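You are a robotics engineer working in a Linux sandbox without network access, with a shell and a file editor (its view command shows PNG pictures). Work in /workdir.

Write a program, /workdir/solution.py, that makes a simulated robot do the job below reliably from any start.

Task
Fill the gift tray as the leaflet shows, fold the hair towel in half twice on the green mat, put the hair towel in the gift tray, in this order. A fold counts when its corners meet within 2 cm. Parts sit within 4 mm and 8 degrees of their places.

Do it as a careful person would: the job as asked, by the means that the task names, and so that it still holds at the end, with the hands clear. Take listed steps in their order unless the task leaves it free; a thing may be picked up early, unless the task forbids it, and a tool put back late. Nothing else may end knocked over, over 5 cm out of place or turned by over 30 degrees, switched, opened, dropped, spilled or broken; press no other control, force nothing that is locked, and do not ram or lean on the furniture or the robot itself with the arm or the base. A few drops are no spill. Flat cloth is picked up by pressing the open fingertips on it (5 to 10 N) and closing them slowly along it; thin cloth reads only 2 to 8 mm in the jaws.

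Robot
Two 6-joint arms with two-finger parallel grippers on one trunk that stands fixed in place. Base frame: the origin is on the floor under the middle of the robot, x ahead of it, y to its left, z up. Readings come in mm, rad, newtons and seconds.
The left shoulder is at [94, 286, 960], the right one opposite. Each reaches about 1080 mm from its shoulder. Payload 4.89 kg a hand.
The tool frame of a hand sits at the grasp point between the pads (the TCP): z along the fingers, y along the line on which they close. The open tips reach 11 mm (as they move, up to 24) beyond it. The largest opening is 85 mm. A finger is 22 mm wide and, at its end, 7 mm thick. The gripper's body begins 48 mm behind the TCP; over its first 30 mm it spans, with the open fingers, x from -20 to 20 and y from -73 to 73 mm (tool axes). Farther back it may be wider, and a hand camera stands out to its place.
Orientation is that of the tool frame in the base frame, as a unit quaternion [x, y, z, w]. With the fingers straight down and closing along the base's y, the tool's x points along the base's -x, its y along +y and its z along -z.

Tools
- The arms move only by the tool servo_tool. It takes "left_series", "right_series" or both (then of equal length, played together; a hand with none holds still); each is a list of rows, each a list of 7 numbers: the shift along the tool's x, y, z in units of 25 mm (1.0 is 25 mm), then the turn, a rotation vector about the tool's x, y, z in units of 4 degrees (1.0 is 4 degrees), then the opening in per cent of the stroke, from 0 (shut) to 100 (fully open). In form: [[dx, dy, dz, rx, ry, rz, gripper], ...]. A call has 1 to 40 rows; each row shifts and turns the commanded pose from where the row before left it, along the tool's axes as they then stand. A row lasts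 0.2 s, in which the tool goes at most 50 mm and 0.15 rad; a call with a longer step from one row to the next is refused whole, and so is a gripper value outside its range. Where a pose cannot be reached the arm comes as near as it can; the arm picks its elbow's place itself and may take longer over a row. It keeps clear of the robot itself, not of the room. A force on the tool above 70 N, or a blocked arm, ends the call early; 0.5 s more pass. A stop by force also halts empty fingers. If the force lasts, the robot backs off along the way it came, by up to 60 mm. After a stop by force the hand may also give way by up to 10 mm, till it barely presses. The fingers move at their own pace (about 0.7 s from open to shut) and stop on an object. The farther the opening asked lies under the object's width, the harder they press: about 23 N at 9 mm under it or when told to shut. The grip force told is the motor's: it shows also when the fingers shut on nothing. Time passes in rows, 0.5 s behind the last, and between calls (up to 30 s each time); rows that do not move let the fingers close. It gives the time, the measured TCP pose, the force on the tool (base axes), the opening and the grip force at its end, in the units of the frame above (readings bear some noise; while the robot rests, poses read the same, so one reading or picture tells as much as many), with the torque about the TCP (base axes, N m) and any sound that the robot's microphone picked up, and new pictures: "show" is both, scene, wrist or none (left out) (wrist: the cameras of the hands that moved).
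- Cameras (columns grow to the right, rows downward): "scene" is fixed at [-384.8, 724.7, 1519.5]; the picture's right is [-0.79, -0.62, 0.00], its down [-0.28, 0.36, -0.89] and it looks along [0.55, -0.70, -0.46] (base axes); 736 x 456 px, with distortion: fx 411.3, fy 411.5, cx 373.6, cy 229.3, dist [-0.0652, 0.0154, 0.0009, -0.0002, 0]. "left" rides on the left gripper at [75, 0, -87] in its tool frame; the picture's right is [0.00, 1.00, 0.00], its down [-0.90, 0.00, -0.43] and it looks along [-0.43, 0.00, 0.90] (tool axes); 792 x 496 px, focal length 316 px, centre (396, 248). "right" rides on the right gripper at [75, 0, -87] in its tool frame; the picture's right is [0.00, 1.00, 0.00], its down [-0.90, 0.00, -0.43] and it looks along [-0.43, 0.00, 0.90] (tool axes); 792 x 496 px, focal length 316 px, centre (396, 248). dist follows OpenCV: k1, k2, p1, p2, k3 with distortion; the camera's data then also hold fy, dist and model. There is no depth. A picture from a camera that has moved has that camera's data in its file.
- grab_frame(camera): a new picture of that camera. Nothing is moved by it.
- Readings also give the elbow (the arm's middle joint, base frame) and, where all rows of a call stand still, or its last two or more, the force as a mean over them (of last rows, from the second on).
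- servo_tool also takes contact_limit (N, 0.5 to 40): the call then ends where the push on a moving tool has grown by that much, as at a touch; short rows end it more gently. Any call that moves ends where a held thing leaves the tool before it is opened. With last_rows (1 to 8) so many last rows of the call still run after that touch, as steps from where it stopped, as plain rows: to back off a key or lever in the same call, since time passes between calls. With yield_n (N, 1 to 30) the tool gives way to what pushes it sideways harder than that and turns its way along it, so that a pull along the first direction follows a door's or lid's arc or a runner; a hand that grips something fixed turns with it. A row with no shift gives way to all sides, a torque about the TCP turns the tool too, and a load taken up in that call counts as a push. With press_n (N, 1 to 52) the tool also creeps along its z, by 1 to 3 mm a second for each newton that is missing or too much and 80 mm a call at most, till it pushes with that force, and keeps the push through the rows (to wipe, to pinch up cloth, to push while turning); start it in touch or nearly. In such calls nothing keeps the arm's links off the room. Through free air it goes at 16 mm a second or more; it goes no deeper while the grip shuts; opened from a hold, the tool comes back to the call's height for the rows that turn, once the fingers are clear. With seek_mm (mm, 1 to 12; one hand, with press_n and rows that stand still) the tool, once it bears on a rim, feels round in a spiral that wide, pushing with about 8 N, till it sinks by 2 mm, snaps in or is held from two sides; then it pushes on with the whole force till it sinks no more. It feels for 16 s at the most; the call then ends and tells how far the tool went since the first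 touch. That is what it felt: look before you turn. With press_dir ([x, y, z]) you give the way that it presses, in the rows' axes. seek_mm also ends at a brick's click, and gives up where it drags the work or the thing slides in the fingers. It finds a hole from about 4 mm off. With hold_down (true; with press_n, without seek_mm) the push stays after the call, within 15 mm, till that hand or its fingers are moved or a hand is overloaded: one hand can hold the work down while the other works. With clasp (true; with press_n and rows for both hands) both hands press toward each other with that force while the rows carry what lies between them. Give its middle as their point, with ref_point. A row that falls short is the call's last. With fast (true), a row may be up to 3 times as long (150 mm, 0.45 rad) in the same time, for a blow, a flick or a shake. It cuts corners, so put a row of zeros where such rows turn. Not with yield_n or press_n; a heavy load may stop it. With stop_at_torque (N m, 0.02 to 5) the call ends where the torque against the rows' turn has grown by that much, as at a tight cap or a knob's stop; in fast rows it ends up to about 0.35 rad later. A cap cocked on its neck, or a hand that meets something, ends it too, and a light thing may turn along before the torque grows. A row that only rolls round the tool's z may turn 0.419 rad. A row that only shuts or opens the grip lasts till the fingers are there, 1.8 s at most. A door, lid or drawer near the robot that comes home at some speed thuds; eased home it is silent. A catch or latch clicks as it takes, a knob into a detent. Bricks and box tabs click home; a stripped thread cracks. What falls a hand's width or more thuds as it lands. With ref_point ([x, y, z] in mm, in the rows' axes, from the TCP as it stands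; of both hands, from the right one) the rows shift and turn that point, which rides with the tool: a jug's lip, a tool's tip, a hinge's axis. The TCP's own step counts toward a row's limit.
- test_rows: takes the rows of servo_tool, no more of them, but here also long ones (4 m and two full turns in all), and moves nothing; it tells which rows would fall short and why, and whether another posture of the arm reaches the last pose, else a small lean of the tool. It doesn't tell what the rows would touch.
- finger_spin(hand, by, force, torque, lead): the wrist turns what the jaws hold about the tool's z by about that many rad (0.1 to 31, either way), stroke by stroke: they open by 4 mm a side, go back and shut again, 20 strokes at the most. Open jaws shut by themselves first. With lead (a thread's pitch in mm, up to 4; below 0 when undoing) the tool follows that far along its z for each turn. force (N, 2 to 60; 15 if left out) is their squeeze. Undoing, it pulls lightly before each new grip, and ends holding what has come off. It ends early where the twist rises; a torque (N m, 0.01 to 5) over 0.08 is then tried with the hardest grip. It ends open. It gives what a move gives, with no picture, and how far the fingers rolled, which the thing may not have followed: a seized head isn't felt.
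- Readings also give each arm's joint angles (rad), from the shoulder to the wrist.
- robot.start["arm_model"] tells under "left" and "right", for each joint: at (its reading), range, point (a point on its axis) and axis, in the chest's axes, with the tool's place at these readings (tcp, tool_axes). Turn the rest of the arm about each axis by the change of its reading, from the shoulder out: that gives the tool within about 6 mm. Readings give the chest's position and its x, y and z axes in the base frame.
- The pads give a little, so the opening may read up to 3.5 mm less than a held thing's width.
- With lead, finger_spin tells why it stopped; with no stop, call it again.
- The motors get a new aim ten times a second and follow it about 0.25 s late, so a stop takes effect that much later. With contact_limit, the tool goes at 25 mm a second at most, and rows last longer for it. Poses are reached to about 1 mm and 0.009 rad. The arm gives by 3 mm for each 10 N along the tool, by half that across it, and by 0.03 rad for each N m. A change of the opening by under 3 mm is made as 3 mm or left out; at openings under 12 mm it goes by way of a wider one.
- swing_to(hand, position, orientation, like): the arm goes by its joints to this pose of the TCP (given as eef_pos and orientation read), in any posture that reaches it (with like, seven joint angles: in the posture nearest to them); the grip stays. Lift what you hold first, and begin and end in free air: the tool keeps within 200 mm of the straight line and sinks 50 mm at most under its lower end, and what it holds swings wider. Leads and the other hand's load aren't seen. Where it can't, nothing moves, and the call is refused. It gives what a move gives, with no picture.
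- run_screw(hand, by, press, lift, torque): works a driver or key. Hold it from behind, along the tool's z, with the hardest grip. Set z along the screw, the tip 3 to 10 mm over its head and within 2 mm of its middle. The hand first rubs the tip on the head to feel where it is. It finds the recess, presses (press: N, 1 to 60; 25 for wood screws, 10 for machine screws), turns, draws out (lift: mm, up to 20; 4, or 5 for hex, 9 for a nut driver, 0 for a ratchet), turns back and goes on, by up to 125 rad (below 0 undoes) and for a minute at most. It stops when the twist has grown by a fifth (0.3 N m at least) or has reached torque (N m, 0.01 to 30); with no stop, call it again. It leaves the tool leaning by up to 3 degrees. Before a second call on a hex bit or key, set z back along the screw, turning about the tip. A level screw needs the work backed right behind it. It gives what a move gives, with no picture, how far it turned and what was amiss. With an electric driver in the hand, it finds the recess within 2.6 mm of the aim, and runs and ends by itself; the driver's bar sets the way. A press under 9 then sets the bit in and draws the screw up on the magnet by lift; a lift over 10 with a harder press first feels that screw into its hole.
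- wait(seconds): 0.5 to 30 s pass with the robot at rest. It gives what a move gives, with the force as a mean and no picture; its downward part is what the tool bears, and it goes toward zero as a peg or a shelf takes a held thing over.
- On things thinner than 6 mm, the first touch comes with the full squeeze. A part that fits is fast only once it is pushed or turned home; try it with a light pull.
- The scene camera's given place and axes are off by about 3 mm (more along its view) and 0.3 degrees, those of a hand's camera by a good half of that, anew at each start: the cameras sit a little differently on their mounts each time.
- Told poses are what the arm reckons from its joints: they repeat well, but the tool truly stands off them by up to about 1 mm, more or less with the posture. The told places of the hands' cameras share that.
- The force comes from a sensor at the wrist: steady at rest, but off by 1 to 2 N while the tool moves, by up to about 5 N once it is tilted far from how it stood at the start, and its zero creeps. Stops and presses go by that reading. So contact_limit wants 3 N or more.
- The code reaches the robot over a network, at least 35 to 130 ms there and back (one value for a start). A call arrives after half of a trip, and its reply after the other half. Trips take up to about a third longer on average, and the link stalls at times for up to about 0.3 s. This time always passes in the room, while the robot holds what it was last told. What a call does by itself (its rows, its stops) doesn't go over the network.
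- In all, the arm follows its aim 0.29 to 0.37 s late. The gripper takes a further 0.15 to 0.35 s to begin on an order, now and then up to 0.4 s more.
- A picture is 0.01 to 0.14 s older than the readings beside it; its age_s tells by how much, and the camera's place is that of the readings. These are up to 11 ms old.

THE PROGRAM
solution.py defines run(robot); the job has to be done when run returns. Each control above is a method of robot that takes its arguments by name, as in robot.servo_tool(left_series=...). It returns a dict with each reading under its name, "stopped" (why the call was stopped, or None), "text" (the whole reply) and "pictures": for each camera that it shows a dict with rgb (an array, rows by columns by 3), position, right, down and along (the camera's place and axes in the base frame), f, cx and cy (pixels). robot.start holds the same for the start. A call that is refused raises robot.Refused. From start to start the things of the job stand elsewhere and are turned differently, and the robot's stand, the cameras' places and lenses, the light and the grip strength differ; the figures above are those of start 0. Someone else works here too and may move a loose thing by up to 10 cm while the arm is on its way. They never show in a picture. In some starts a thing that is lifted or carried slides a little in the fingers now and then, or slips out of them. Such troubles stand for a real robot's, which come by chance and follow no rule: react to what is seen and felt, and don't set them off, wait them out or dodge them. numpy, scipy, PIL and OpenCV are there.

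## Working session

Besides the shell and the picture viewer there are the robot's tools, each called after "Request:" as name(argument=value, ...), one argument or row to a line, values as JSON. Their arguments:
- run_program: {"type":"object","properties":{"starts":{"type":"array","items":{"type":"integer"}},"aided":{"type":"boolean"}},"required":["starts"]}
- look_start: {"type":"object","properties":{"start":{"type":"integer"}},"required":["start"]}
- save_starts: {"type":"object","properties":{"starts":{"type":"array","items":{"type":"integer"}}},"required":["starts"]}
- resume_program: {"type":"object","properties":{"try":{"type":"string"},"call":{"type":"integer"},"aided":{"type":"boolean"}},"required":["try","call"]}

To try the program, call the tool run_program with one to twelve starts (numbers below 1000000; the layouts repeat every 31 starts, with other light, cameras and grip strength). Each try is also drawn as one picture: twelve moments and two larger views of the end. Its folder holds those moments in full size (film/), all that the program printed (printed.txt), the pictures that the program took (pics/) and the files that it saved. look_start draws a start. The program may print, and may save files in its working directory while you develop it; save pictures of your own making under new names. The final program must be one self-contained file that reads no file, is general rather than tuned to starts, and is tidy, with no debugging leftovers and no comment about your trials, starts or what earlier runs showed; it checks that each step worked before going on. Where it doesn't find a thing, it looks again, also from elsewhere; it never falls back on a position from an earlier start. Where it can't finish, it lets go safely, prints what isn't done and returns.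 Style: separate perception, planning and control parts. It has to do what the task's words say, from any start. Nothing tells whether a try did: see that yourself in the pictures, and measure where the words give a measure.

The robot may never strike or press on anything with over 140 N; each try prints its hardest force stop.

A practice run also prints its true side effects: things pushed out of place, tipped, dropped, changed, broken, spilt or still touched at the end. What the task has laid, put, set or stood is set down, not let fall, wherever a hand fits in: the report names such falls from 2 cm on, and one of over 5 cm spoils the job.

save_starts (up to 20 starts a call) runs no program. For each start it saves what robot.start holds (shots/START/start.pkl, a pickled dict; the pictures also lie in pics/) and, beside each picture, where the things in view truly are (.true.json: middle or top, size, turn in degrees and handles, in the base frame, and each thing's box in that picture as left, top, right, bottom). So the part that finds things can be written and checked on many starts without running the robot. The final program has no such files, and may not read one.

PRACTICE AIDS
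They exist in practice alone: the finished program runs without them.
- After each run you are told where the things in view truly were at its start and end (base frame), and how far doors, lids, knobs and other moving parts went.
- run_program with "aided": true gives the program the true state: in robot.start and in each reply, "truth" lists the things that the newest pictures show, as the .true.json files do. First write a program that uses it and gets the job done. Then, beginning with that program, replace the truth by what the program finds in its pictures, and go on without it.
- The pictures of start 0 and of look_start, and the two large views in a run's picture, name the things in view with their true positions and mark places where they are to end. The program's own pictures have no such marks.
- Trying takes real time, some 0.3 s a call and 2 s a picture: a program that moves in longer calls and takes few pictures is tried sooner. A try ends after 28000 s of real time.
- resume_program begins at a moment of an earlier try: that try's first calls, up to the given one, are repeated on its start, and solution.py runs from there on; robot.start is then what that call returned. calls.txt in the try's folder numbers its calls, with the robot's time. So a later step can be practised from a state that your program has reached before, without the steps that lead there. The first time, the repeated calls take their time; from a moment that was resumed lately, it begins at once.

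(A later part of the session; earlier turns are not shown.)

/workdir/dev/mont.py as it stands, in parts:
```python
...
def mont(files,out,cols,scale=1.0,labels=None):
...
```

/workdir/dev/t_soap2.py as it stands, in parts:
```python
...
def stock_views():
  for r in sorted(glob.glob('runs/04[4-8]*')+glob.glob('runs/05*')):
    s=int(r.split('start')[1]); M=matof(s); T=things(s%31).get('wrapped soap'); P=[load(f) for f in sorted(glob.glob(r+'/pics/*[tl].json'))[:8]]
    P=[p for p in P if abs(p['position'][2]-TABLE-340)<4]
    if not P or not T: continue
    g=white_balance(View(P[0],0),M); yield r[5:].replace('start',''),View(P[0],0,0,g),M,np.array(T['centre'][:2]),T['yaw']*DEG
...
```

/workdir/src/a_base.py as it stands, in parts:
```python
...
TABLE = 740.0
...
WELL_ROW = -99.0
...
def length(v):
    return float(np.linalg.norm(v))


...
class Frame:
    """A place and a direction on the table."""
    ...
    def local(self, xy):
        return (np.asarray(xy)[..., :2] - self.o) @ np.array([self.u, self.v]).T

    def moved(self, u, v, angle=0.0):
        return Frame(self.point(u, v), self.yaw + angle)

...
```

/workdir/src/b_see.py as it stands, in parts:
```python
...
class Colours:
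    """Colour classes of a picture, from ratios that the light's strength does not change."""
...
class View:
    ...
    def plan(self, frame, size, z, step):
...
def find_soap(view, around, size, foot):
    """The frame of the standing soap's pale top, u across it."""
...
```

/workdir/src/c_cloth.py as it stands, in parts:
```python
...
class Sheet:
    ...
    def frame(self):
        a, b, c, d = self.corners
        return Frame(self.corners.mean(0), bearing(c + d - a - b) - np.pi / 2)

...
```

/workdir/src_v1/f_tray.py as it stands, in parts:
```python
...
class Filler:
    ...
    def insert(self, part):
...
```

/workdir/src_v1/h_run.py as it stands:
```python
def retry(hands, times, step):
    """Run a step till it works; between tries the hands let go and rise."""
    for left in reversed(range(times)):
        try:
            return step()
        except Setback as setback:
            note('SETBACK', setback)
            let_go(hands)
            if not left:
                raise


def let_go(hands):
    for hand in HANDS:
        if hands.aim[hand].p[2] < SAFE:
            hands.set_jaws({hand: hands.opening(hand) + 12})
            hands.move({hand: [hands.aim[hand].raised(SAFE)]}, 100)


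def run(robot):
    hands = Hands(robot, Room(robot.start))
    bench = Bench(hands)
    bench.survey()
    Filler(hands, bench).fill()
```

```bash
cd /workdir; cat src/f_tray.py src/g_towel.py src/h_run.py
```

```text
# ================================================================= the job

class Bench:
    """Finds the mat and the tray, and keeps the room's record of them up to date."""

    def __init__(self, hands):
        self.hands, self.room = hands, hands.room

    def survey(self):
        """Find the mat and the tray from high above, tilting the cameras further where they are not seen."""
        hands, views = self.hands, []
        for height, tilt in ((440, 12), (480, 30), (480, -10)):
            goals = {h: Pose(at(hands.aim[h].p, TABLE + height), tool_axes(0.0, tilt * DEG)) for h in HANDS}
            near = {h: goal.toward(self.room.rest(h).raised(goal.p[2]), 0.5) for h, goal in goals.items()}
            hands.travel([goals, near], jaws=dict.fromkeys(HANDS, 0.0))
            views += [hands.view(h) for h in HANDS]
            found = find_mat_and_tray(views)
            if found:
                self.room.mat, self.room.tray = found
                return
        raise Setback("the mat and the tray are not to be seen")

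    def look_at_tray(self, hands=HANDS):
        """A view of the tray's front row and the parts before it, which also brings the tray's frame up to date."""
        for attempt in range(3):
            tray = self.room.tray
            view = self.hands.look(tray.point(WELL_ROW - 10, 0), 340, tray.yaw + np.array([0, 2, 1, -1]) * 90 * DEG, hands)
            tray = fit_tray(view, tray, 18.0)
            if tray:
                self.room.tray = tray
                return view
            self.survey()
        raise Setback("the tray is not to be seen")


class Filler:
    """Puts the bottles and the soap into the tray's front row."""

    LOOK_HEIGHT = 255.0
    LIFT, HIGH_LIFT = 48.0, 105.0  # to clear the tray's walls, and the standing bottles too
    TRIES = 7

    def __init__(self, hands, bench):
        self.hands, self.bench, self.room = hands, bench, hands.room
        self.hand = None
        self.places, self.upset = {}, set()

    def fill(self):
        """Put in each part that is not yet in its place, and tell which ones are still missing."""
        missing = self.take_stock()
        ends = self.room.tray.point(WELL_ROW, np.array([-150, 150]))
        self.hand = min(HANDS, key=lambda h: np.linalg.norm(ends - self.room.arms[h].base[:2], axis=1).max())
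        self.hands.calibrate(self.hand, self.room.tray.point(WELL_ROW, 0), self.LOOK_HEIGHT)
        for _ in range(2):
            for part in missing:
                self.persist(part)
            missing = self.take_stock()
        return missing

    def persist(self, part):
        for attempt in range(self.TRIES):
            try:
                if (part not in self.upset and attempt < 2) or self.stand_up(part, attempt == 4):
                    self.put_in(part)
                return
            except Setback as setback:
                print(f"Trying again: {setback}")
                self.let_go()

    def take_stock(self):
        """Note where the parts stand, and tell which of them are not in their places."""
        view = self.bench.look_at_tray()
        for part in PARTS:
            self.places[part] = find_part(view, part, self.room.tray.moved(WELL_ROW, 0), (360, 560))
        note_stock(self)
        return [part for part in PARTS if part in self.upset or not self.is_seated(part, 7)]

    def seat(self, part):
        return self.room.tray.moved(WELL_ROW, part.seat)

    def is_seated(self, part, within):
        place, seat = self.places[part], self.seat(part)
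        return (place is not None and length(place.o - seat.o) < within
                and (part.hue is not None or abs(wrap(place.yaw - seat.yaw, np.pi)) < 8 * DEG))

    def floor(self, xy):
        return TRAY_FLOOR if self.room.tray.holds(xy, TRAY_SIZE) else TABLE

    def other_bottles(self, part):
        return [place.o for other, place in self.places.items() if place and other is not part and other.hue is not None]

    def along_row(self):
        """The two ways to hold the hand across the row, the one nearer to its present turn first."""
        facing = bearing(-self.hands.aim[self.hand].R[:, 0])
        return sorted(self.room.tray.yaw + np.array([90, -90]) * DEG, key=lambda yaw: abs(wrap(yaw - facing)))

    def look_down(self, xy):
        return self.hands.look(xy, self.LOOK_HEIGHT, self.along_row(), [self.hand], slants=(0, 8, 16), lead=0.0)

    def look_at_seat(self, part):
        """Take the tray's frame anew, from straight above a part's seat."""
        for attempt in range(3):
            tray = fit_tray(self.look_down(self.seat(part).o), self.room.tray)
            if tray:
                self.room.tray = tray
                return
            self.take_stock()
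        raise Setback("the tray is not to be seen")

    def locate(self, part):
        """The part's place as seen from straight above it."""
        for attempt in range(4):
            known = self.places[part]
            if known:
                place = self.places[part] = find_part(self.look_down(known.o), part, known, (240, 240), self.floor(known.o))
                if place and length(place.o - known.o) < 12:
                    return place
            if not self.places[part]:
                self.take_stock()
        self.upset.add(part)
        raise Setback(f"the {part.name} is not seen standing")

    def put_in(self, part):
        self.look_at_seat(part)
        place = self.locate(part)
        origin = self.pick(part, place)
        seat = Pose(at(self.seat(part).o, TRAY_FLOOR + part.grip), tool_axes(self.along_row()[0]))
        if not self.set_down(part, seat):
            self.set_down(part, origin)
            raise Setback(f"the {part.name} does not go into its place")
        self.let_go()
        self.places[part] = find_part(self.look_down(seat.p[:2]), part, self.seat(part), (120, 120), TRAY_FLOOR)
        note_seat(self, part)
        if not self.is_seated(part, 4.5):
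            raise Setback(f"the {part.name} does not sit in its place")
        self.upset.discard(part)

    def pick(self, part, place):
        """Grip a standing part from above; the pose in which that was done."""
        hands, hand, opening = self.hands, self.hand, part.width + 13
        yaws = place.yaw + np.array([90, -90]) * DEG if part.hue is None else self.along_row()[0] + np.arange(0, 360, 15) * DEG
        yaws = sorted(yaws, key=lambda yaw: abs(wrap(yaw - self.along_row()[0]))
                      - min(finger_room(place.o, yaw, opening, self.other_bottles(part)), 10))
        height = self.floor(place.o) + part.grip
        above = hands.travel([{hand: Pose(at(place.o, height + 65), tool_axes(yaw))} for yaw in yaws], {hand: opening})[hand]
        now = find_part(hands.view(hand), part, place, (240, 240), self.floor(place.o))
        if now and length(now.o - place.o) > 13:
            self.places[part] = now
            raise Setback(f"the {part.name} has moved")
        self.upset.add(part)
        hands.move({hand: [above.raised(height + 40)]})
        if hands.feel(hand, above.raised(height), 6):
            raise Setback(f"the fingers met something above the {part.name}")
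        self.grip(hand, part, part.width)
        return hands.aim[hand]

    def grip(self, hand, part, width):
        self.hands.set_jaws({hand: width - 12}, rows=3, rest=3)
        if abs(self.hands.opening(hand) - width + 1.5) > 4:
            raise Setback(f"the {part.name} is not in the jaws")

    def set_down(self, part, goal):
        """Carry the held part, as low as the other things allow, and lower it; True if it gets all the way down."""
        hands, hand, start = self.hands, self.hand, self.hands.aim[self.hand]
        way = low_way(start.p[:2], goal.p[:2], self.other_bottles(part), 43 if part.hue is not None else 52)
        height = TABLE + part.grip + (self.LIFT if way else self.HIGH_LIFT)
        stops = [Pose(at(xy, height), axes) for xy, axes in zip(way or [start.p, goal.p], (start.R, goal.R, goal.R))]
        note_carry(self, part, way, stops)
        hands.move({hand: [*stops, goal.raised(WELL_RIM + part.grip + 12)]}, 120)
        for limit in (4, 6, 8):
            hands.feel(hand, goal.shifted(-2 * UP), limit, 15)
            if abs(hands.opening(hand) - part.width + 1.5) > 4:
                raise Setback(f"the {part.name} slipped from the fingers")
            if hands.pose(hand).p[2] < goal.p[2] + 8:
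                return True
        note('STUCK', part.name, round(hands.pose(hand).p[2] - goal.p[2], 1))
        hands.play({hand: [hands.aim[hand]] * 2}, press_n=8, seek_mm=4)
        return hands.pose(hand).p[2] < goal.p[2] + 8

    def let_go(self):
        """Lower whatever is held till it stands, open the fingers and rise."""
        hands = self.hands
        for hand in HANDS:
            if hands.opening(hand) > hands.jaws[hand] + 5 and hands.force(hand)[2] < 2 and hands.aim[hand].p[2] > TABLE + 75:
                hands.feel(hand, hands.aim[hand].raised(TABLE + 35), 5)
            if hands.aim[hand].p[2] < SAFE:
                hands.set_jaws({hand: hands.opening(hand) + 12}, rows=2)
                hands.rise(hand)

    def search(self, part):
        """The pose of a part that may have fallen over or rolled away, or None."""
        hands, tray = self.hands, self.room.tray
        last = self.places[part] or self.seat(part)
        tried = self.other_bottles(part) if part.hue is None else []
        for u, v in ((-130, 0), (0, 0), (-130, -300), (-130, 300), (100, -300), (100, 300), (-130, -600)):
            try:
                view = hands.look(tray.point(u, v), 400, tray.yaw + np.array([0, 2, 1, -1]) * 90 * DEG)
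            except Setback:
                continue
            standing = find_part(view, part, last, (360, 560))
            for near in patches(view, part, last)[:4] + ([standing.o] if standing else []):
                if self.room.mat.local(near)[0] < LEAFLET_FOOT and all(length(near - xy) > 25 for xy in tried):
                    tried.append(near)
                    pose = find_fallen(hands.look_around(near, 280), part, near, self.floor(near))
                    note_fallen(self, part, pose, near)
                    if pose:
                        return pose
        return None

    def stand_up(self, part, anyway):
        """Bring a part to stand, in the empty bay unless it stands already; False if it is lost."""
        self.take_stock()
        for go in range(3):
            pose = self.search(part)
            if pose is None:
                return False
            self.places[part] = Frame(pose.p[:2], 0.0)
            standing = pose.R[2, 2] > 0.9 and pose.p[2] < self.floor(pose.p) + part.height / 2 + 12
            if standing and (go or not anyway):
                return True
            self.retrieve(part, pose)
        raise Setback(f"the {part.name} does not stand")

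    def retrieve(self, part, lying):
        hands, plan = self.hands, plan_retrieval(self.room, part, lying, self.other_bottles(part))
        if plan is None:
            raise Setback(f"the {part.name} lies out of reach")
        hand, width, grip, down = plan
        hands.travel([{hand: grip.raised(SAFE)}], {hand: width + 16})
        hands.feel(hand, grip.shifted(-4 * UP), 4)
        hands.move({hand: [hands.aim[hand].shifted(1.5 * UP)]})
        self.grip(hand, part, width)
        hands.move({hand: [grip.raised(SAFE), down.raised(SAFE), down.shifted(25 * UP)]}, 120)
        hands.feel(hand, down.shifted(-12 * UP), 4, 15)
        hands.set_jaws({hand: width + 16}, rows=4)
        hands.feel(hand, down.shifted(20 * UP - 40 * down.R[:, 2]), 8)
        hands.rise(hand)
        self.places[part] = self.room.tray.moved(BAY, 0)


class Folder:
    """Spreads the towel, folds it twice and tows it into the tray, going by what it looks like after each step."""

    LOOK_HEIGHT = 450.0
    # The towel's width and length after no, one and two folds, and by how much each may be off.
    SHAPES = (((TOWEL_WIDTH, TOWEL_LENGTH), (13, 24)),
              ((TOWEL_WIDTH / 2 + 6, TOWEL_LENGTH + 5), (10, 20)),
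              ((TOWEL_WIDTH / 2 + 7, TOWEL_LENGTH / 2 + 9), (14, 14)))

    def __init__(self, hands, bench):
        self.hands, self.bench, self.room = hands, bench, hands.room
        self.place = plan_place(self.room.mat)
        self.watcher = self.room.nearest(self.place.o)[0]
        self.expected, self.away = self.room.mat.o, self.place.u
        self.held, self.missed = [], []
        self.share = 0.0
        self.folds = 0

    def calibrate(self):
        corners = self.room.mat.corners(np.array(MAT_SIZE) - 120)
        spot = min(corners, key=lambda xy: length(xy - self.room.arms[self.watcher].base[:2]))
        self.hands.calibrate(self.watcher, spot, self.LOOK_HEIGHT)

    def inspect(self):
        """The towel's outline, from more than one place where a first view does not hold all of it."""
        hands, views, target = self.hands, [], self.expected
        for attempt in range(4):
            views.append(hands.look(target, self.LOOK_HEIGHT + 20 * attempt, [bearing(self.away)], [self.watcher],
                                    slants=(10, 17, 24, 32, 40), lead=10.0, jaws=dict.fromkeys(HANDS, 0.0)))
            if any(hands.holds_cloth(h) for h in HANDS):
                raise Setback("the towel hangs from the fingers")
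            cloth = Cloth(views, self.room.mat, MAT_TOP + 4, lambda xy: ~self.room.tray.holds(xy, np.add(TRAY_SIZE, 10)))
            if cloth.found and cloth.hidden.mean() < 0.01:
                break
            target = cloth.outline[cloth.hidden].mean(0) if cloth.found else self.room.mat.point(0, 150 * (-1) ** attempt)
        if not cloth.found:
            raise Setback("the towel is not to be seen")
        self.expected = cloth.centre
        return cloth

    def step(self):
        """Do what the towel's present shape calls for, or spread it anew; the last step leaves it in the tray."""
        cloth = self.inspect()
        sheet = cloth.sheet(self.away)
        note_cloth(self, cloth, sheet)
        actions = self.fold_lengthwise, self.fold_crosswise, self.stow
        for folds in range(min(self.folds, 2) + 1):
            if sheet and sheet.measures(*self.SHAPES[folds]) and actions[folds](sheet):
                self.folds = folds + 1
                return
        self.folds = 0
        self.open_out(cloth)

    def take(self, grips, height, openings, lean=(0.0, 0.0)):
        """Pinch the cloth at each grip, feeling for it from a height; each opening is tried in turn."""
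        hands = self.hands
        hands.travel([{h: grip.shifted(height * UP) for h, grip in grips.items()}], dict.fromkeys(grips, openings[0]))
        for hand, grip in grips.items():
            hands.feel(hand, pressed(grip), 4)
        for hand, grip in grips.items():
            further = list(openings[1:])
            while not hands.pinch(hand, lean):
                note_held(self, f'MISS {hand[0]} {hands.opening(hand)}')
                if not further:
                    self.missed.append(grip.p[:2])
                    raise Setback("the fingers did not get hold of the towel")
                hands.set_jaws({hand: NIP}, rest=1)
                hands.move({hand: [grip.raised(hands.aim[hand].p[2] + 20)]}, 100)
                hands.set_jaws({hand: further.pop(0)}, rest=1)
                hands.feel(hand, pressed(grip), 4)
        self.missed = []

    def carry(self, ways, speed):
        """Move hands that hold the towel, and see that they still do."""
        self.hands.move(ways, speed, eased=True)
        if not all(self.hands.holds_cloth(hand) for hand in ways):
            raise Setback("the towel slipped from the fingers")

    def slide(self, start, goal):
        """Push the towel over the mat with two fingertips."""
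        hands = self.hands
        hand, first, last = plan_slide(self.room, start, goal)
        hands.travel([{hand: first}], {hand: 70})
        note_held(self, f'slide {hand[0]} {start.local(goal.o).round()} {wrap(goal.yaw - start.yaw) / DEG:.0f}')
        hands.feel(hand, pressed(first), 3)
        hands.move({hand: [last.raised(hands.aim[hand].p[2])]}, 70, eased=True,
                   press_n=3, press_dir=[float(v) for v in -first.R[2]])
        hands.move({hand: [hands.aim[hand].raised(SAFE)]}, 120)
        self.expected = goal.o

    def open_out(self, cloth):
        """Lift the towel by two corners, stretch the cloth between them and trail it on to the mat."""
        hands, place = self.hands, self.place
        pairs = corner_pairs(cloth, place, self.held, self.missed)
        astray = length(cloth.centre - place.o) > 40
        plan = plan_opening(self.room, place, pairs[:1] if astray else pairs[:5])
        if plan is None:
            return self.slide(Frame(cloth.centre, place.yaw), place.moved(0, 0, 0 if astray else 30 * DEG))
        both, half = plan

        def ways(half, part):
            return {spreading.hand: spreading.way(half)[part] for spreading in both}

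        share = cloth.area / (TOWEL_WIDTH * TOWEL_LENGTH)
        doubled = share < 0.66 and share < self.share + 0.06
        self.take({spreading.hand: spreading.grip for spreading in both}, 45, (NIP, PINCH) if doubled else (PINCH, GRASP))
        self.share = 0.0 if doubled else share
        note('nip' * doubled, end='')
        note_open(self, both)
        self.carry({spreading.hand: [spreading.grip.raised(SAFE)] for spreading in both}, 150)
        self.carry(ways(half, np.s_[:1]), 150)
        widest = 176 if doubled and min(hands.opening(h) for h in HANDS) <= 4.2 else 195
        hands.play(hands.tracks(ways(widest, np.s_[:1]), 12), contact_limit=3.5)
        tips = [hands.pose(h).p + FINGER_TIP * hands.pose(h).R[:, 2] for h in HANDS]
        half = min(length(tips[0] - tips[1]) / 2 - 2, widest)
        note_held(self, f'half {half:.0f}')
        self.carry(ways(half, np.s_[1:2]), 150)
        hands.move(ways(half, np.s_[2:]), 130, eased=True)
        self.held.append([spreading.way(half)[-1].p[:2] for spreading in both])
        self.expected, self.away = place.o, place.u
        hands.set_jaws(dict.fromkeys(HANDS, 30), rest=1)
        hands.move({h: [drawn_back(hands.aim[h], 20, 90)] for h in HANDS}, 150)

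    def fold_lengthwise(self, sheet):
        """Lift the towel by its long middle line, so that the halves hang together, and lay them down."""
        hands = self.hands
        plan = plan_lengthwise_fold(self.room, sheet)
        if plan is None:
            return False
        ways, strip = plan
        self.take({h: way[0] for h, way in ways.items()}, 14, (PINCH, GRASP))
        self.held, self.share = [strip.point(np.array([-60, -60]), np.array([190, -190]))] * 2, 1.0
        note_held(self, 'f1')
        self.carry({h: way[1:-4] for h, way in ways.items()}, 120)
        self.carry({h: way[-4:] for h, way in ways.items()}, 120)
        self.expected, self.away = strip.o, strip.u
        hands.set_jaws({h: max(16, 2.75 * hands.opening(h) + 3) for h in HANDS}, rest=1)
        hands.move({h: [drawn_back(hands.aim[h], 35, 14)] for h in HANDS}, 100)
        hands.move({h: [drawn_back(hands.aim[h], 10, 70)] for h in HANDS}, 100, dict.fromkeys(HANDS, 36))
        return True

    def fold_crosswise(self, strip):
        """Carry the left end of the strip over to the right one, and pull it on till the stripe lies in the fold."""
        hands = self.hands
        plan = plan_crosswise_fold(self.room, strip)
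        if plan is None:
            return False
        hand = plan.hand
        self.held, self.share = [], 1.0
        self.take({hand: plan.grip}, 14, [GRASP], -strip.frame.v)
        note_held(self, f'f2 {note_f2}')
        self.carry({hand: plan.arc}, 130)
        pulled = 0.0
        while pulled < plan.PULL and stripe_showing(hands.view(hand), plan.frame) < 0.35:
            pulled += plan.STEP
            self.carry({hand: plan.hop(pulled)}, 100)
            note_hop(self, plan)
        note(f' pulled {pulled:.0f}', end='')
        self.expected = strip.frame.point(0, -TOWEL_LENGTH / 4)
        hands.play({hand: [plan.further(pulled + gone) for gone in (0, 5, 12, 18, 20)]}, {hand: [20, 34, 46, 50, 50]})
        hands.move({hand: [plan.further(plan.SHORT), plan.further(plan.SHORT + 8, 40)]}, 80)
        note_rel(self, hand)
        self.sweep(plan.frame)
        return True

    def sweep(self, frame):
        """Brush forward any end that lies folded back on top."""
        plan = plan_sweep(self.room, frame)
        if plan:
            hand, way = plan
            self.hands.travel([{hand: way[0]}], {hand: 56})
            self.hands.move({hand: way[1:]}, 80)

    def stow(self, packet):
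        """Take the folded towel by its spine and tow it over the tray's wall into the bay."""
        hands, opening, onward = self.hands, 42.0, packet.frame.v
        self.bench.look_at_tray()
        tray = self.room.tray
        plan = plan_stowing(self.room, packet, tray)
        if plan is None:
            return False
        hand, ready, ways = plan
        hands.travel([{hand: ready}], {hand: opening})
        hands.feel(hand, ready.shifted(-16 * UP), 3, 20)
        hands.move({hand: [hands.aim[hand].shifted(at(-28 * onward, 1))]}, 60)
        jaws = np.r_[np.linspace(opening, 0, 7)[1:], 0, 0, 0]
        shut = opening - np.maximum(np.r_[opening, jaws[:-1]], 12)
        hands.play({hand: [hands.aim[hand].shifted(at(-0.354 * gone * onward, -0.27 * gone)) for gone in shut]}, {hand: jaws})
        note_held(self, f'spine {hand[0]}')
        if hands.opening(hand) < 4:
            raise Setback("the fingers did not get hold of the folded towel")
        for way, speed in zip(ways, (100, 100, 60)):
            self.carry({hand: way}, speed)
            note_rel(self, hand)
        end = hands.aim[hand]
        hands.play({hand: [end.shifted(rise * UP) for rise in (0, 2, 4, 4)]}, {hand: [20, 24, 24, 24]})
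        hands.move({hand: ways[-1]}, 100)
        self.expected = tray.point(BAY, 0)
        return True

    def lay_back(self):
        """After a setback: trail what is still held on to the mat, let go and rise."""
        hands = self.hands
        for hand in sorted(HANDS, key=lambda h: (hands.holds_cloth(h), hands.aim[h].p[2])):
            if hands.holds_cloth(hand) and hands.aim[hand].p[2] > TABLE + 70 and not hands.holds_cloth(other_hand(hand)):
                hands.move({hand: plan_laying_back(self.room, hand, hands.aim[hand], self.place)}, 130, eased=True)
                self.expected = self.place.o
            hands.set_jaws({hand: max(hands.jaws[hand], 35)})
            hands.withdraw(hand)


def run(robot):
    hands = Hands(robot, Room(robot.start))
    bench = Bench(hands)
    bench.survey()
    print(Filler(hands, bench).fill())
```

```bash
cd /workdir; cat dev/note.py dev/x2.py dev/cfg.py dev/dry.py dev/t_edge.py dev/b.sh dev/mkres.py dev/x7.py dev/t_run.py
```

```text
note_f2 = []
LOG = []
def note(*a, **k): print(*a, **k)
def truth_corners(f):
    t = [t for t in f.hands.dbg.get('truth') or [] if 'towel' in t['name']]
    return np.array(t[0]['own_corners']) if t else None
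def rel(c, frame):
    q = frame.local(c); return q, round(max(length(a - b) for a in q for b in q))
def note_cloth(f, cloth, sheet):
    c = truth_corners(f); s = f"t{f.hands.reply['time']:.0f} a{cloth.area / 272 / 415:.2f} {getattr(cloth, 'dbg', '')} {sheet.sides.round().astype(int).tolist() if sheet else ''}"
    if c is not None and sheet:
        q, S = rel(c, sheet.frame); k = sheet.frame.local(sheet.corners)
        if sheet.sides[2] < 300: q = q[np.argsort(c[:, 2])]; s += f' S{S} {(q - k[1]).round().astype(int).tolist()}'
        elif sheet.sides[0] < 200: q = q[np.argsort(c[:, 2] + 100 * (q[:, 1] > 0))]; s += f' {(q - k[[1, 1, 2, 2]]).round().astype(int).tolist()}'
        else: s += f' {[(q[np.linalg.norm(q - p, axis=1).argmin()] - p).round().astype(int).tolist() for p in k]}'
    print(s.replace(', ', ','))
def note_held(f, tag): print(' ', tag, [f.hands.opening(h) for h in HANDS if f.hands.jaws[h] == 0 and f.hands.opening(h) > 0.5], end=';')
def note_rel(f, hand): pass
def grab(hands, hand):
    hands.dbg = hands.robot.grab_frame(camera=hand); return hands.dbg
def note_open(f, both):
    c = truth_corners(f); k = [] if c is None else [(int(np.linalg.norm(c[:, :2] - b.grip.p[:2], axis=1).argmin()), int(np.linalg.norm(c[:, :2] - b.grip.p[:2], axis=1).min())) for b in both]
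    note_held(f, f"open{both[0].sense:+.0f} {k}".replace(', ', ','))
def note_where():
    import traceback; return '>'.join(f'{x.name}:{x.lineno}' for x in traceback.extract_stack()[-7:-3])
def note_why(s, poses, spare=0.0):
    for h, p in poses.items():
        if s.body(h, p, spare) is None:
            tag = f"{h[0]}{p.p.round().astype(int).tolist()}"; m, s.mat = s.mat, None; b = s.body(h, p, spare); s.mat = m
            if b is not None:
                e = s.RADII[:, None] - s.clearance(b); return f'{tag} obstacle seg{e.max(1).argmax()} by {e.max():.0f}'
            r = s.arms[h].solve(p)
            return tag + (' reach' if r is None or r[0][2] < .17 + .04 * spare else ' cam' if (p.p + p.R @ [75, 0, -95])[2] < TABLE + 54 else f' joint/knuckle{r[0].round(1)}')
    return 'gap' + str([p.p.round().astype(int).tolist() for p in poses.values()])
def note_fail(hands, tracks):
    for k, poses in enumerate(zip(*tracks.values())):
        poses = {**hands.aim, **dict(zip(tracks, poses))}
        if not hands.room.allows(poses): print(' NOWAY', note_where(), k, note_why(hands.room, poses)); return
def note_stop(hands, options):
    if 'contact_limit' not in options or '70' in hands.reply['stopped']: print(' STOP', note_where(), hands.reply['stopped'][:70], {h[0]: (hands.pose(h).p.round().astype(int).tolist(), hands.force(h).round().tolist()) for h in HANDS})
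def truth_part(f, part):
    return next((t for t in f.hands.dbg.get('truth') or [] if part.name in t['name'] and 'centre' in t), None)
def note_seat(f, part):
    p = f.places[part]; print(f' {part.name[:4]}', p and f.seat(part).local(p.o).round(1).tolist(), end='')
def note_carry(f, part, way, stops):
    if not way: print(' HIGH', end='')
def note_fallen(f, part, pose, near):
    t = truth_part(f, part)
    if t and pose: print('', t['tilt'], f.room.tray.local(np.array(t['centre'])).round().tolist(), 'near', round(length(near - t['centre'][:2])), pose and ((pose.p - t['centre']).round().astype(int).tolist(), round(np.degrees(np.arccos(min(1, pose.R[2, 2]))))))
def note_stock(f):
    for part in PARTS:
        t, p = truth_part(f, part), f.places[part]
        if t and t['tilt'] < 5 and (p is None or length(p.o - t['centre'][:2]) > 8): print(f' STOCK {part.name[:4]}', p and round(length(p.o - t['centre'][:2])), end='')
def note_hop(f, plan): pass
def closeup(f, xy, yaws, hs, height):
    try: f.hands.look(xy, height, yaws, hs, slants=(0, 10, 20, 30), lead=8.0, jaws=dict.fromkeys(HANDS, 0.0))
    except Setback as e: print('no closeup', e)
    import pickle; print(f' #{len(CLOSE)}@{f.hands.reply["time"]:.0f}', end=''); CLOSE.append((f.folds, f.hands.dbg['pictures'], truth_corners(f), f.hands.camera_error, f.hands.gains, {h: f.hands.pose(h).R for h in HANDS}, vars(f.room.mat), vars(f.room.tray), getattr(f, 'last', None)))
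    pickle.dump(CLOSE, open('close.pkl', 'wb'))
CLOSE = []
def run(robot):
    hands = Hands(robot, Room(robot.start)); bench = Bench(hands); bench.survey()
    if FILL:
        try: Filler(hands, bench).fill()
        except Setback as e: print('GAVE UP', e)
        hands.room.filled = True
    f = Folder(hands, bench); f.calibrate()
    def wrap_(fn, k):
        def g(sheet):
            closeup(f, sheet.frame.o, [sheet.frame.yaw], [f.watcher], 310 if k == 1 else 250); f.last = sheet.corners
            return fn(sheet)
        return g
    f.fold_crosswise, f.stow = wrap_(f.fold_crosswise, 1), wrap_(f.stow, 2)
    bad = 0
    for k in range(STEPS):
        try:
            if hands.reply['time'] > TMAX or bad > 3: break
            f.step()
            if f.folds == 3:
                t = hands.room.tray; closeup(f, t.point(BAY, 0), t.yaw + np.array([0, 2, 1, -1]) * 90 * DEG, HANDS, 270)
                c = truth_corners(f); q, S = rel(c[np.argsort(c[:, 2])], t.moved(BAY, 0)); print('TRAY S', S, q.round().astype(int).tolist())
                break
        except Setback as e:
            print('SETBACK', str(e)[:90]); bad += 1
            try: f.lay_back()
            except Setback as e: print('LAYBACK', e); break
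FILL, STEPS, TMAX = True, 14, 640
"""towel steps on a fake robot, ideal shapes, all layouts"""
import sys,time,os; sys.path.insert(0,'dev')
from fake import Fake; from truth import things
exec(open('solution.py').read())
Fake.grab_frame=lambda s,camera: {**s.st,'pictures':s.start['pictures']}
Hands.view=lambda s,h:None; stripe_showing=lambda *a:0; view_shift=lambda *a:None; Bench.look_at_tray=lambda s,*a:None
HOLD=set()
Hands.pinch=lambda s,h,l:(s.set_jaws({h:0}),True)[1]
Hands.feel=lambda s,h,g,l,speed=25: s.move({h:[g.shifted(float(os.environ.get("FEEL",5))*UP)]})
log=[]; note_held=lambda f,t:log.append(t); note=lambda *a,**k:log.append(''.join(map(str,a)).replace(' ',''))
tl=lambda R:round(np.degrees(np.arccos(min(1,-R[2,2]))))
note_open=lambda f,b:log.append(f'o{b[0].sense:+.0f}'+'/'.join(f'{tl(x.grip.R)},{tl(x.axes)}' for x in b))
_look=Hands.look
def look(s,*a,**k):
    _look(s,*a,**k); h=(k.get('hands') or a[3])[0]; log.append(f"L{h[0]}{np.degrees(np.arccos(min(1,-s.aim[h].R[2,2]))):.0f}")
Hands.look=look
WHY=[]
_al=Room.allows
def why(s,poses,spare):
    for h,p in poses.items():
        if s.body(h,p,spare) is None:
            tag=f"{h[0]}{p.p.round().astype(int).tolist()}"; m,s.mat=s.mat,None; b=s.body(h,p,spare); s.mat=m
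            if b is not None:
                e=s.RADII[:,None]-s.clearance(b); return f'{tag} obstacle seg{e.max(1).argmax()} by {e.max():.0f}'
            r=s.arms[h].solve(p)
            return tag+(' reach' if r is None or r[0][2]<.17+.04*spare else ' cam' if (p.p+p.R@[75,0,-95])[2]<TABLE+54 else f' joint/knuckle{r[0].round(1)}')
    B=[s.body(h,p,spare) for h,p in poses.items()]; g=np.linalg.norm(B[0][:,None,:,None]-B[1][None,:,None,:],axis=-1).min((2,3))-s.RADII[:,None]-s.RADII
    return f'gap{"".join(h[0] for h in poses)}{[int(x) for x in np.unravel_index(g.argmin(),g.shape)]}{g.min():.0f} '+str([p.p.round().astype(int).tolist()+[tl(p.R),round(bearing(-p.R[:,0])/DEG)] for p in poses.values()])
def al(s,p,spare=0.):
    ok=_al(s,p,spare)
    if not ok and V: WHY.append(why(s,p,spare))
    return ok
Room.allows=al
class C:
    area=40000
    def __init__(s,c,m=None): s.c=c; s.m=m; s.centre=(c.min(0)+c.max(0))/2
    stripe_between=lambda s,a,b:0
    def tips(s): m=s.c.mean(0) if s.m is None else s.m; return [Corner(p,np.array([heading(bearing(m-p)+a) for a in(-.7,.7)]),1.5) for p in s.c]
class S2:
    area=100000
    def __init__(s,W,ks): s.t=[Sheet(W.corners((272,415))).corner(k) for k in ks]; s.centre=W.o
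    stripe_between=lambda s,a,b:0
    def tips(s): return s.t
done=set(); V=os.environ.get('V')
def main(i):
    T=things(i); m=T.get('green mat') or dict(top=[855,175],yaw=0); M=Frame(np.array(m['top'][:2],float),m['yaw']*DEG+np.pi/2)
    r=Fake(i); hands=Hands(r,Room(r.start)); b=Bench(hands); hands.room.mat=M; hands.room.tray=M.moved(55,390); hands.room.filled=True; t=time.time(); WHY.clear()
    f=Folder(hands,b); W=f.place; log.clear()
    full=(*M.o,M.yaw) not in done; done.add((*M.o,M.yaw))
    def see(xy): hands.look(xy,450,[bearing(f.away)],[f.watcher],slants=(10,17,24,32,40),lead=10)
    heap=np.array(T['hair towel']['own_corners'])[1:,:2]; St={}
    _slide=f.slide
    def slide(a,b): _slide(a,b); St['to']=b; St['by']=b.o-a.o
    f.slide=slide
    def again(fn,arg,nxt):
        St.clear(); fn(arg)
        if St: see(f.expected); arg=nxt(St.copy()); St.clear(); fn(arg); assert not St,'slid twice'
        return arg
    def folds():
        assert f.fold_lengthwise(Sheet(W.corners((272,415)))),'no f1'; F=Frame(f.expected,bearing(f.away)); see(F.o)
        WHY.clear(); assert f.fold_crosswise(Sheet(F.corners((140,420)))),'no f2'; see(f.expected)
        WHY.clear(); assert f.stow(Sheet(F.moved(0,-102).corners((140,215)))),'no stow'
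    def back(h):
        pl=plan_opening(hands.room,W,corner_pairs(S2(W,(0,3)),W,[],[]))[0]; hands.travel([{x.hand:x.way(170)[0] for x in pl}],{h:0,other_hand(h):30})
        f.lay_back(); assert all(length(hands.aim[x].p-hands.room.rest(x).p)<5 for x in HANDS),'not at rest'
    steps=[lambda:see(M.o),lambda:again(f.open_out,C(heap),lambda s:C(heap+s['by']))]
    if full: steps=[f.calibrate]+steps+[lambda:see(W.o),lambda:f.open_out(C(np.array([W.point(130,205),W.point(130,-205),W.point(-110,90),W.point(-110,-90)]))),lambda:see(W.o),
        lambda:f.open_out(S2(W,(0,3))),lambda:f.open_out(S2(W,(1,2))),folds,lambda:back('left'),lambda:back('right')]
    bad=False
    for k,s in enumerate(steps):
        WHY.clear()
        try: s()
        except (Setback,AssertionError,TypeError) as e: log.append(f'\n   <<{k} {str(e)[:14]}: {[w for w in WHY if '[480' not in w][:1]} .. {WHY[-1:]}>>'); bad=True
    if full or bad: print(i,M.o,round(M.yaw/DEG),M.local(W.o).round(),' '.join(x for x in log if x and x[:4] not in('open','half','f1') and x[0]!='L').replace("'",'').replace(', ',','),f'{time.time()-t:.0f}s',flush=True)
if __name__=='__main__':
    for i in map(int,sys.argv[1:]) if sys.argv[1:] else range(31): main(i)
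import sys; sys.path.insert(0,'dev')
from t_close import *
def profile(view, frame, size, z):
    """dark-line strength for each distance along frame.v, lines running along frame.u"""
    best = 0
    for slant in np.arange(-12, 13, 2) * DEG:
        plan = view.plan(frame.moved(0, 0, slant), size, z, 0.5)
        level = np.log(plan.rgb[..., 1] + 4)
        lines = ndimage.gaussian_filter(level, (3, 4)) - ndimage.gaussian_filter(level, (3, 0.8))
        best = np.maximum(best, np.percentile(lines * plan.seen, 35, axis=0))
    return best
def items(runs):
  for run in runs:
    for name,folds,v,c,mat,tray in closes(run):
        if folds<2: continue
        z=MAT_TOP+20+3*(folds==3)
        C=Cloth([v],mat,z-8,lambda xy:np.ones(xy.shape[:-1],bool) if folds==2 else tray.moved(BAY,0).holds(xy,BAY_SIZE))
        if not C.found: continue
        ce,sz,an=cv2.minAreaRect(np.float32(C.outline)); F=Frame(np.array(ce),(an+90*(sz[0]>sz[1]))*DEG).facing(mat.u); K=F.moved(min(sz)/2,-max(sz)/2)
        yield name,folds,v,c,K,z,sz
if __name__=='__main__':
  for name,folds,v,c,K,z,sz in items(sys.argv[1:]):
    q=K.local(c[np.argsort(c[:,2])]); S=max(length(a-b) for a in q for b in q)
    pe=profile(v,K.moved(-45,60),(50,120),z); ps=profile(v,K.moved(-30,55,np.pi/2),(50,60),z)
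    pk=lambda p:[(round(k*.5),round(100*p[k],1)) for k in range(len(p)) if p[k]>0.012 and p[k]==p[max(k-6,0):k+7].max()]
    print(name,folds,f'S{S:.0f} top',q[3].round().astype(int).tolist(),'end',str(pk(pe)).replace('np.float32','').replace(' ',''),'side',str(pk(ps)).replace('np.float32','').replace(' ',''))
# build solution.py from src/ (+ dev/note.py + extra debug files)
cd /workdir; cat src/*.py dev/note.py "$@" > solution.py; python3 -m py_compile solution.py; date
"""mkres.py RUN K : harness dev/res.py that restores the state of close-up K"""
import sys,glob,pickle,numpy as np
r=glob.glob('runs/'+sys.argv[1])[0]; folds,pics,c,err,gains,R,mat,tray,last=pickle.load(open(r+'/close.pkl','rb'))[int(sys.argv[2])][:9]
A=lambda v:'None' if v is None else f'np.array({np.round(v,4).tolist()})'; D=lambda d:'{'+', '.join(f'{k!r}: {A(v)}' for k,v in d.items())+'}'
model=pickle.load(open(f"shots/{int(r.split('start')[1])%31}/start.pkl",'rb'))
open('dev/res.py','w').write(f'''
def restore(robot):
    st = {{**robot.grab_frame(camera='right'), **robot.wait(seconds=0.5)}}; st['arm_model'] = {model['arm_model']!r}
    class R:
        start = st
        def __getattr__(s, k): return getattr(robot, k)
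    room = Room(st); hands = Hands(R(), room); room.mat = Frame({A(mat['o'])}, {mat['yaw']}); room.tray = Frame({A(tray['o'])}, {tray['yaw']}); room.filled = True
    hands.camera_error = {D(err)}; hands.gains = {D(gains)}; hands.jaws = dict.fromkeys(HANDS, 0.0)
    f = Folder(hands, Bench(hands)); f.folds = {folds}
    return f
''')
def tc(robot): return np.array([t for t in robot.grab_frame(camera='scene')['truth'] if 'towel' in t['name']][0]['own_corners'])
def note_hop(f, plan): print('', plan.frame.local(tc(f.hands.robot))[:, 1].round().astype(int).tolist(), end='')
def run(robot):
    f = restore(robot); f.step(); c = tc(robot); print('\n', (c - c[0]).round().astype(int).tolist())
    closeup(f, f.expected, [bearing(f.away)], [f.watcher], 250)
"""top views with detection for the inspections of runs: t_run.py [-s scale] [-c cols] RUN[:first[:last]] ..."""
import sys,glob,re; sys.path.insert(0,'dev')
exec(open('solution.py').read()); note=lambda *a:None
from load import load; from truth import things; from mont import mont
def draw(v,M,C,size=(480,640),step=1.6,away=None):
    P=v.plan(M,size,MAT_TOP+5,step); im=np.clip(P.rgb*P.seen[...,None],0,255).astype(np.uint8)[::-1,::-1,::-1].copy()
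    px=lambda p:((np.array(size[::-1])/2-M.local(p)[...,::-1])/step).round().astype(np.int32)
    if not C.found: return im
    cv2.polylines(im,[px(C.outline)],True,(0,0,255),1)
    for c in C.tips():
        for e in c.edges: cv2.line(im,tuple(px(c.tip)),tuple(px(c.tip+30*e)),(255,0,0),2)
        cv2.putText(im,str(round(c.angle/DEG)),tuple(px(c.tip+14*c.outward)-[8,-4]),0,0.4,(255,255,255),1)
    S=C.sheet(M.u)
    for k,(a,b) in enumerate(corner_pairs(C,M,[],[])[:1]): cv2.line(im,tuple(px(a.tip)),tuple(px(b.tip)),(255,0,255),1); cv2.putText(im,f'{C.stripe_between(a.tip,b.tip):.2f} {length(a.tip-b.tip):.0f}',(200,16),0,0.5,(255,255,255),1)
    if S: cv2.polylines(im,[px(S.corners)],True,(0,255,0),1)
    return im
def matof(s):
    m=things(s%31).get('green mat') or dict(top=[855,175],yaw=0); return Frame(np.array(m['top'][:2],float),m['yaw']*DEG+np.pi/2)
def looks(run):
    r=glob.glob(f'runs/{run}')[0]; M=matof(int(r.split('start')[1])); W=plan_place(M); out=[]
    for f in sorted(glob.glob(r+'/pics/*[tl].json')):
        d=load(f)
        if d['position'][2]>TABLE+420 and d['position'][2]<TABLE+530 and abs(wrap(bearing(d['right'])-W.yaw-np.pi/2))<.1 and int(f.split('/')[-1][:3])>9: out.append((f,d))
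    return M,W,out
if __name__=='__main__':
    a=sys.argv[1:]; o=dict(s=1.0,c=4)
    while a[0][0]=='-': o[a[0][1]]=float(a[1]); a=a[2:]
    ims=[];L=[]
    for spec in a:
        run,*rng=spec.split(':'); M,W,out=looks(run)
        for f,d in out[slice(*(int(x) if x else None for x in rng+['']))] if rng else out:
            v=View(d,0,0,white_balance(View(d,0),M)); C=Cloth([v],M,MAT_TOP+4,lambda xy:~M.moved(55,390).holds(xy,(278,278))); ims.append(draw(v,W,C)); L.append(run[-3:]+' '+f.split('/')[-1][:3])
    mont(ims,'view/a.png',int(o['c']),o['s'],L)
```

```bash
cd /workdir; cat dev/t_soap2.py; cat dev/t_close.py; cat dev/t_soap.py; cat dev/mont.py dev/load.py dev/truth.py; ls runs | tail -15; cat /tmp/ed1.py | head -12
```

```text
import sys,glob; sys.path.insert(0,'dev')
exec(open('solution.py').read()); note=lambda *a,**k:None
from load import load; from truth import things
def matof(s):
    m=things(s%31).get('green mat') or dict(top=[855,175],yaw=0); return Frame(np.array(m['top'][:2],float),m['yaw']*DEG+np.pi/2)
def stock_views():
  for r in sorted(glob.glob('runs/04[4-8]*')+glob.glob('runs/05*')):
    s=int(r.split('start')[1]); M=matof(s); T=things(s%31).get('wrapped soap'); P=[load(f) for f in sorted(glob.glob(r+'/pics/*[tl].json'))[:8]]
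    P=[p for p in P if abs(p['position'][2]-TABLE-340)<4]
    if not P or not T: continue
    g=white_balance(View(P[0],0),M); yield r[5:].replace('start',''),View(P[0],0,0,g),M,np.array(T['centre'][:2]),T['yaw']*DEG
if __name__=='__main__':
  for name,v,M,xy,yaw in stock_views():
    top=v.plan(Frame(xy,yaw),(12,12),TABLE+40,1.5); c=Colours(np.median(top.rgb,axis=(0,1)))
    P=v.plan(M.moved(-135,400),(90,280),TABLE,3); W=Colours(P.rgb); w=P.seen&W.wood()&(W.level>70)
    A=v.plan(M.moved(55+WELL_ROW,390),(360,560),TABLE+40,1.5); f=find_soap(v,M.moved(55+WELL_ROW,390),(360,560),TABLE)
    print(name,'soap %.2f %.2f %.0f'%(c.red,c.yellow,c.level),'wood r+y',np.percentile((W.red+W.yellow)[w],[2,50]).round(2),round(np.median(W.level[w])),'top',round(np.percentile(A.rgb[...,1][A.seen],99.5)),'err',f and round(length(f.o-xy)))
"""t_close.py [-c cols] [-s scale] FOLDS RUN... : top views of the close-ups"""
import sys,glob,pickle; sys.path.insert(0,'dev')
exec(open('solution.py').read()); note=lambda *a,**k:None
from mont import mont
def closes(run):
    for r in sorted(glob.glob(f'runs/{run}')):
        try: L=pickle.load(open(r+'/close.pkl','rb'))
        except Exception: continue
        for k,(folds,pics,c,err,gains,R,mat,tray,last) in enumerate(L):
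            (h,p),=pics.items()
            yield r.split('/')[-1].replace('start','')+f'.{k}',folds,View(p,0,R[h]@err[h],gains.get(h)),c,Frame(**mat),Frame(**tray)
if __name__=='__main__':
    a=sys.argv[1:]; o=dict(s=1.0,c=4)
    while a[0][0]=='-': o[a[0][1]]=float(a[1]); a=a[2:]
    want=int(a[0]); ims=[];Ls=[]
    for run in a[1:]:
        for name,folds,v,c,mat,tray in closes(run):
            if folds!=want: continue
            C=Cloth([v],mat,MAT_TOP+8,lambda xy:np.ones(xy.shape[:-1],bool))
            if folds==3: F=tray.moved(BAY,0)
            else:
                ce,sz,an=cv2.minAreaRect(np.float32(C.outline)); F=Frame(np.array(ce),(an+90*(sz[0]>sz[1]))*DEG).facing(mat.u)
            size={1:(200,470),2:(200,270),3:(220,290)}[folds]; step=0.7
            P=v.plan(F,size,MAT_TOP+6*2**min(folds,2)+3*(folds==3),step); im=np.clip(P.rgb*P.seen[...,None],0,255).astype(np.uint8)[::-1,::-1,::-1].copy()
            px=lambda p:((np.array(size[::-1])/2-F.local(p)[...,::-1])/step).round().astype(np.int32)
            for k,p in enumerate(c): cv2.circle(im,tuple(px(p)),3,(0,0,255),1); cv2.putText(im,str(k),tuple(px(p)+[5,4]),0,0.4,(255,0,0),1)
            ims.append(im);Ls.append(name)
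    mont(ims,'view/a.png',int(o['c']),o['s'],Ls)
import sys,glob; sys.path.insert(0,'dev')
exec(open('solution.py').read())
from load import load; from mont import mont
ims=[];L=[]
S={'708':(781,296,0,(825,-5,0)),'714':(786,95,0,(825,-205,0)),'733':(557,-86,44,(799,-269,45)),'713':(733,144,1,(775,-155,0)),'716':(555,133,90,(855,175,90))}
for s,(x,y,a,m) in S.items():
    fs=[f for f in sorted(glob.glob(f'runs/047_start{s}/pics/*.json')) if 'scene' not in f]; n=0
    for f in fs[::-1]:
        p=load(f)
        if length(np.array(p['position'][:2])-[x,y])<8 and abs(p['position'][2]-995)<5:
            h='left' if 'left' in f else 'right'; g=white_balance(View(load(f'runs/047_start{s}/pics/000_{h}.json'),85),Frame(np.array(m[:2],float),m[2]*DEG))
            v=View(p,40,0,g); F=Frame(np.array([x,y],float),a*DEG); r=find_soap(v,F,(120,120),TRAY_FLOOR)
            if r is None: continue
            P=v.plan(F,(70,90),785,0.3); ims.append(np.clip(P.rgb*P.seen[...,None],0,255).astype(np.uint8)[::-1,::-1,::-1].copy()); L.append(f'{s} {F.local(r.o).round(1)}'); n+=1
            if n==2: break
mont(ims,'view/a.png',4,1,L); print(L)
import sys,cv2,numpy as np
def mont(files,out,cols,scale=1.0,labels=None):
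    ims=[cv2.imread(f) if isinstance(f,str) else f for f in files]
    h=max(i.shape[0] for i in ims);w=max(i.shape[1] for i in ims)
    w2,h2=int(w*scale),int(h*scale)
    rows=(len(ims)+cols-1)//cols
    M=np.zeros((rows*h2,cols*w2,3),np.uint8)
    for k,i in enumerate(ims):
        j=cv2.resize(i,None,fx=scale,fy=scale,interpolation=cv2.INTER_AREA if scale<1 else cv2.INTER_CUBIC)[:h2,:w2]
        j=j.copy()
        if labels: cv2.putText(j,str(labels[k]),(4,16),0,0.55,(0,0,0),3);cv2.putText(j,str(labels[k]),(4,16),0,0.55,(255,255,255),1)
        r,c=divmod(k,cols);M[r*h2:r*h2+j.shape[0],c*w2:c*w2+j.shape[1]]=j
    cv2.imwrite(out,M)
if __name__=='__main__':
    out,cols,scale=sys.argv[1],int(sys.argv[2]),float(sys.argv[3])
    fs=sys.argv[4:]
    mont(fs,out,cols,scale,[f.replace('/pics/','/').replace('.png','')[-28:] for f in fs])
import json, cv2, numpy as np
def load(path):
    path = str(path).replace('.png','').replace('.json','')
    d = json.load(open(path + '.json')); d['rgb'] = cv2.imread(path + '.png')[..., ::-1].copy(); return d
import json,glob,pickle,numpy as np
def things(i):
    T={}
    for f in sorted(glob.glob(f'/workdir/shots/{i}/pics/*.true.json')):
        for t in json.load(open(f))['things']: T[t['name']+('T' if 'top' in t and 'tray' in t['name'] else '')]=t
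    return T
def start(i): return pickle.load(open(f'/workdir/shots/{i}/start.pkl','rb'))
ALL=list(range(40))+[62,93,124,155,186,217,248,279,310,341]
047_start733
048_start745
049_start745
050_start744
050_start747
050_start748
050_start749
050_start751
050_start752
050_start753
050_start756
050_start758
050_start761
050_start764
050_start772
import re
def sub(path, old, new, count=1):
    s = open(path).read()
    assert old in s, (path, old[:60])
    open(path, 'w').write(s.replace(old, new, count))
P='src/d_plan2.py'
sub(P, "yaw = frame.yaw + (skew * TUNE['skew'] - side * 90) * DEG", "yaw = frame.yaw + (skew * 18 - side * 90) * DEG")
sub(P, "return fingertips(frame.point(across + TUNE['across'][int(side > 0)] + 6 * (1 - share), along - TUNE['inset'][int(side > 0)] * side + slack * (roll > 0)), height, axes)",
       "return fingertips(frame.point(across + 5.5 - 6 * share, along - 28 * side + slack * (roll > 0)), height, axes)")
sub(P, '''    PULL = 40.0

    def further(self, distance, rise=0.0):
```

```bash
cd /workdir; cat > dev/t_soap3.py <<'E'
import sys; sys.path.insert(0,'dev')
from t_soap2 import *
from mont import mont
ims=[];L=[]
for name,v,M,xy,yaw in stock_views():
    top=v.plan(Frame(xy,yaw),(12,12),TABLE+40,1.5); c=Colours(np.median(top.rgb,axis=(0,1)))
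    F=M.moved(55+WELL_ROW,390)
    f=find_soap(v,F,(360,560),TABLE)
    print(name,'soap %.2f %.2f %.0f'%(c.red,c.yellow,c.level),'err',f and round(length(f.o-xy)))
    if name.split('_')[1] in('772','749','761','764'):
        P=v.plan(F.moved(-60,0),(200,420),TABLE+40,1.0); im=np.clip(P.rgb*P.seen[...,None],0,255).astype(np.uint8)[::-1,::-1,::-1].copy()
        px=lambda p:((np.array([420,200])/2-P.frame.local(p)[::-1])).round().astype(int)
        cv2.circle(im,tuple(px(xy)),3,(0,0,255),1)
        if f: cv2.circle(im,tuple(px(f.o)),3,(255,0,0),1)
        ims.append(im);L.append(name)
mont(ims,'view/a.png',2,1,L)
E
rm -f view/a.png; python3 dev/t_soap3.py
```

```text
044_700 soap 0.07 0.19 222 err 2
044_701 soap 0.05 0.19 208 err 3
044_702 soap 0.05 0.19 207 err 3
044_703 soap 0.04 0.18 196 err 6
044_704 soap 0.05 0.19 213 err 4
044_705 soap 0.06 0.19 211 err 0
045_706 soap 0.05 0.19 199 err 3
045_707 soap 0.05 0.19 214 err 2
046_706 soap 0.05 0.19 199 err 3
047_708 soap 0.07 0.19 224 err 5
047_709 soap 0.06 0.19 188 err 3
047_710 soap 0.06 0.21 172 err 2
047_711 soap 0.07 0.19 191 err 2
047_713 soap 0.06 0.20 182 err 2
047_714 soap 0.07 0.20 197 err 3
047_716 soap 0.08 0.19 232 err 3
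047_733 soap 0.07 0.19 226 err 2
048_745 soap 0.06 0.18 188 err 2
050_744 soap 0.08 0.20 174 err 2
050_747 soap 0.08 0.19 234 err 2
050_748 soap 0.06 0.19 202 err 4
050_749 soap 0.06 0.18 157 err 30
050_751 soap -0.06 0.17 208 err 2
050_752 soap 0.06 0.20 218 err 1
050_753 soap 0.07 0.18 239 err 3
050_756 soap 0.07 0.18 206 err 1
050_758 soap 0.08 0.20 194 err 3
050_761 soap 0.06 0.19 235 err None
050_764 soap 0.00 0.00 4 err None
050_772 soap 0.07 0.22 158 err 272
```

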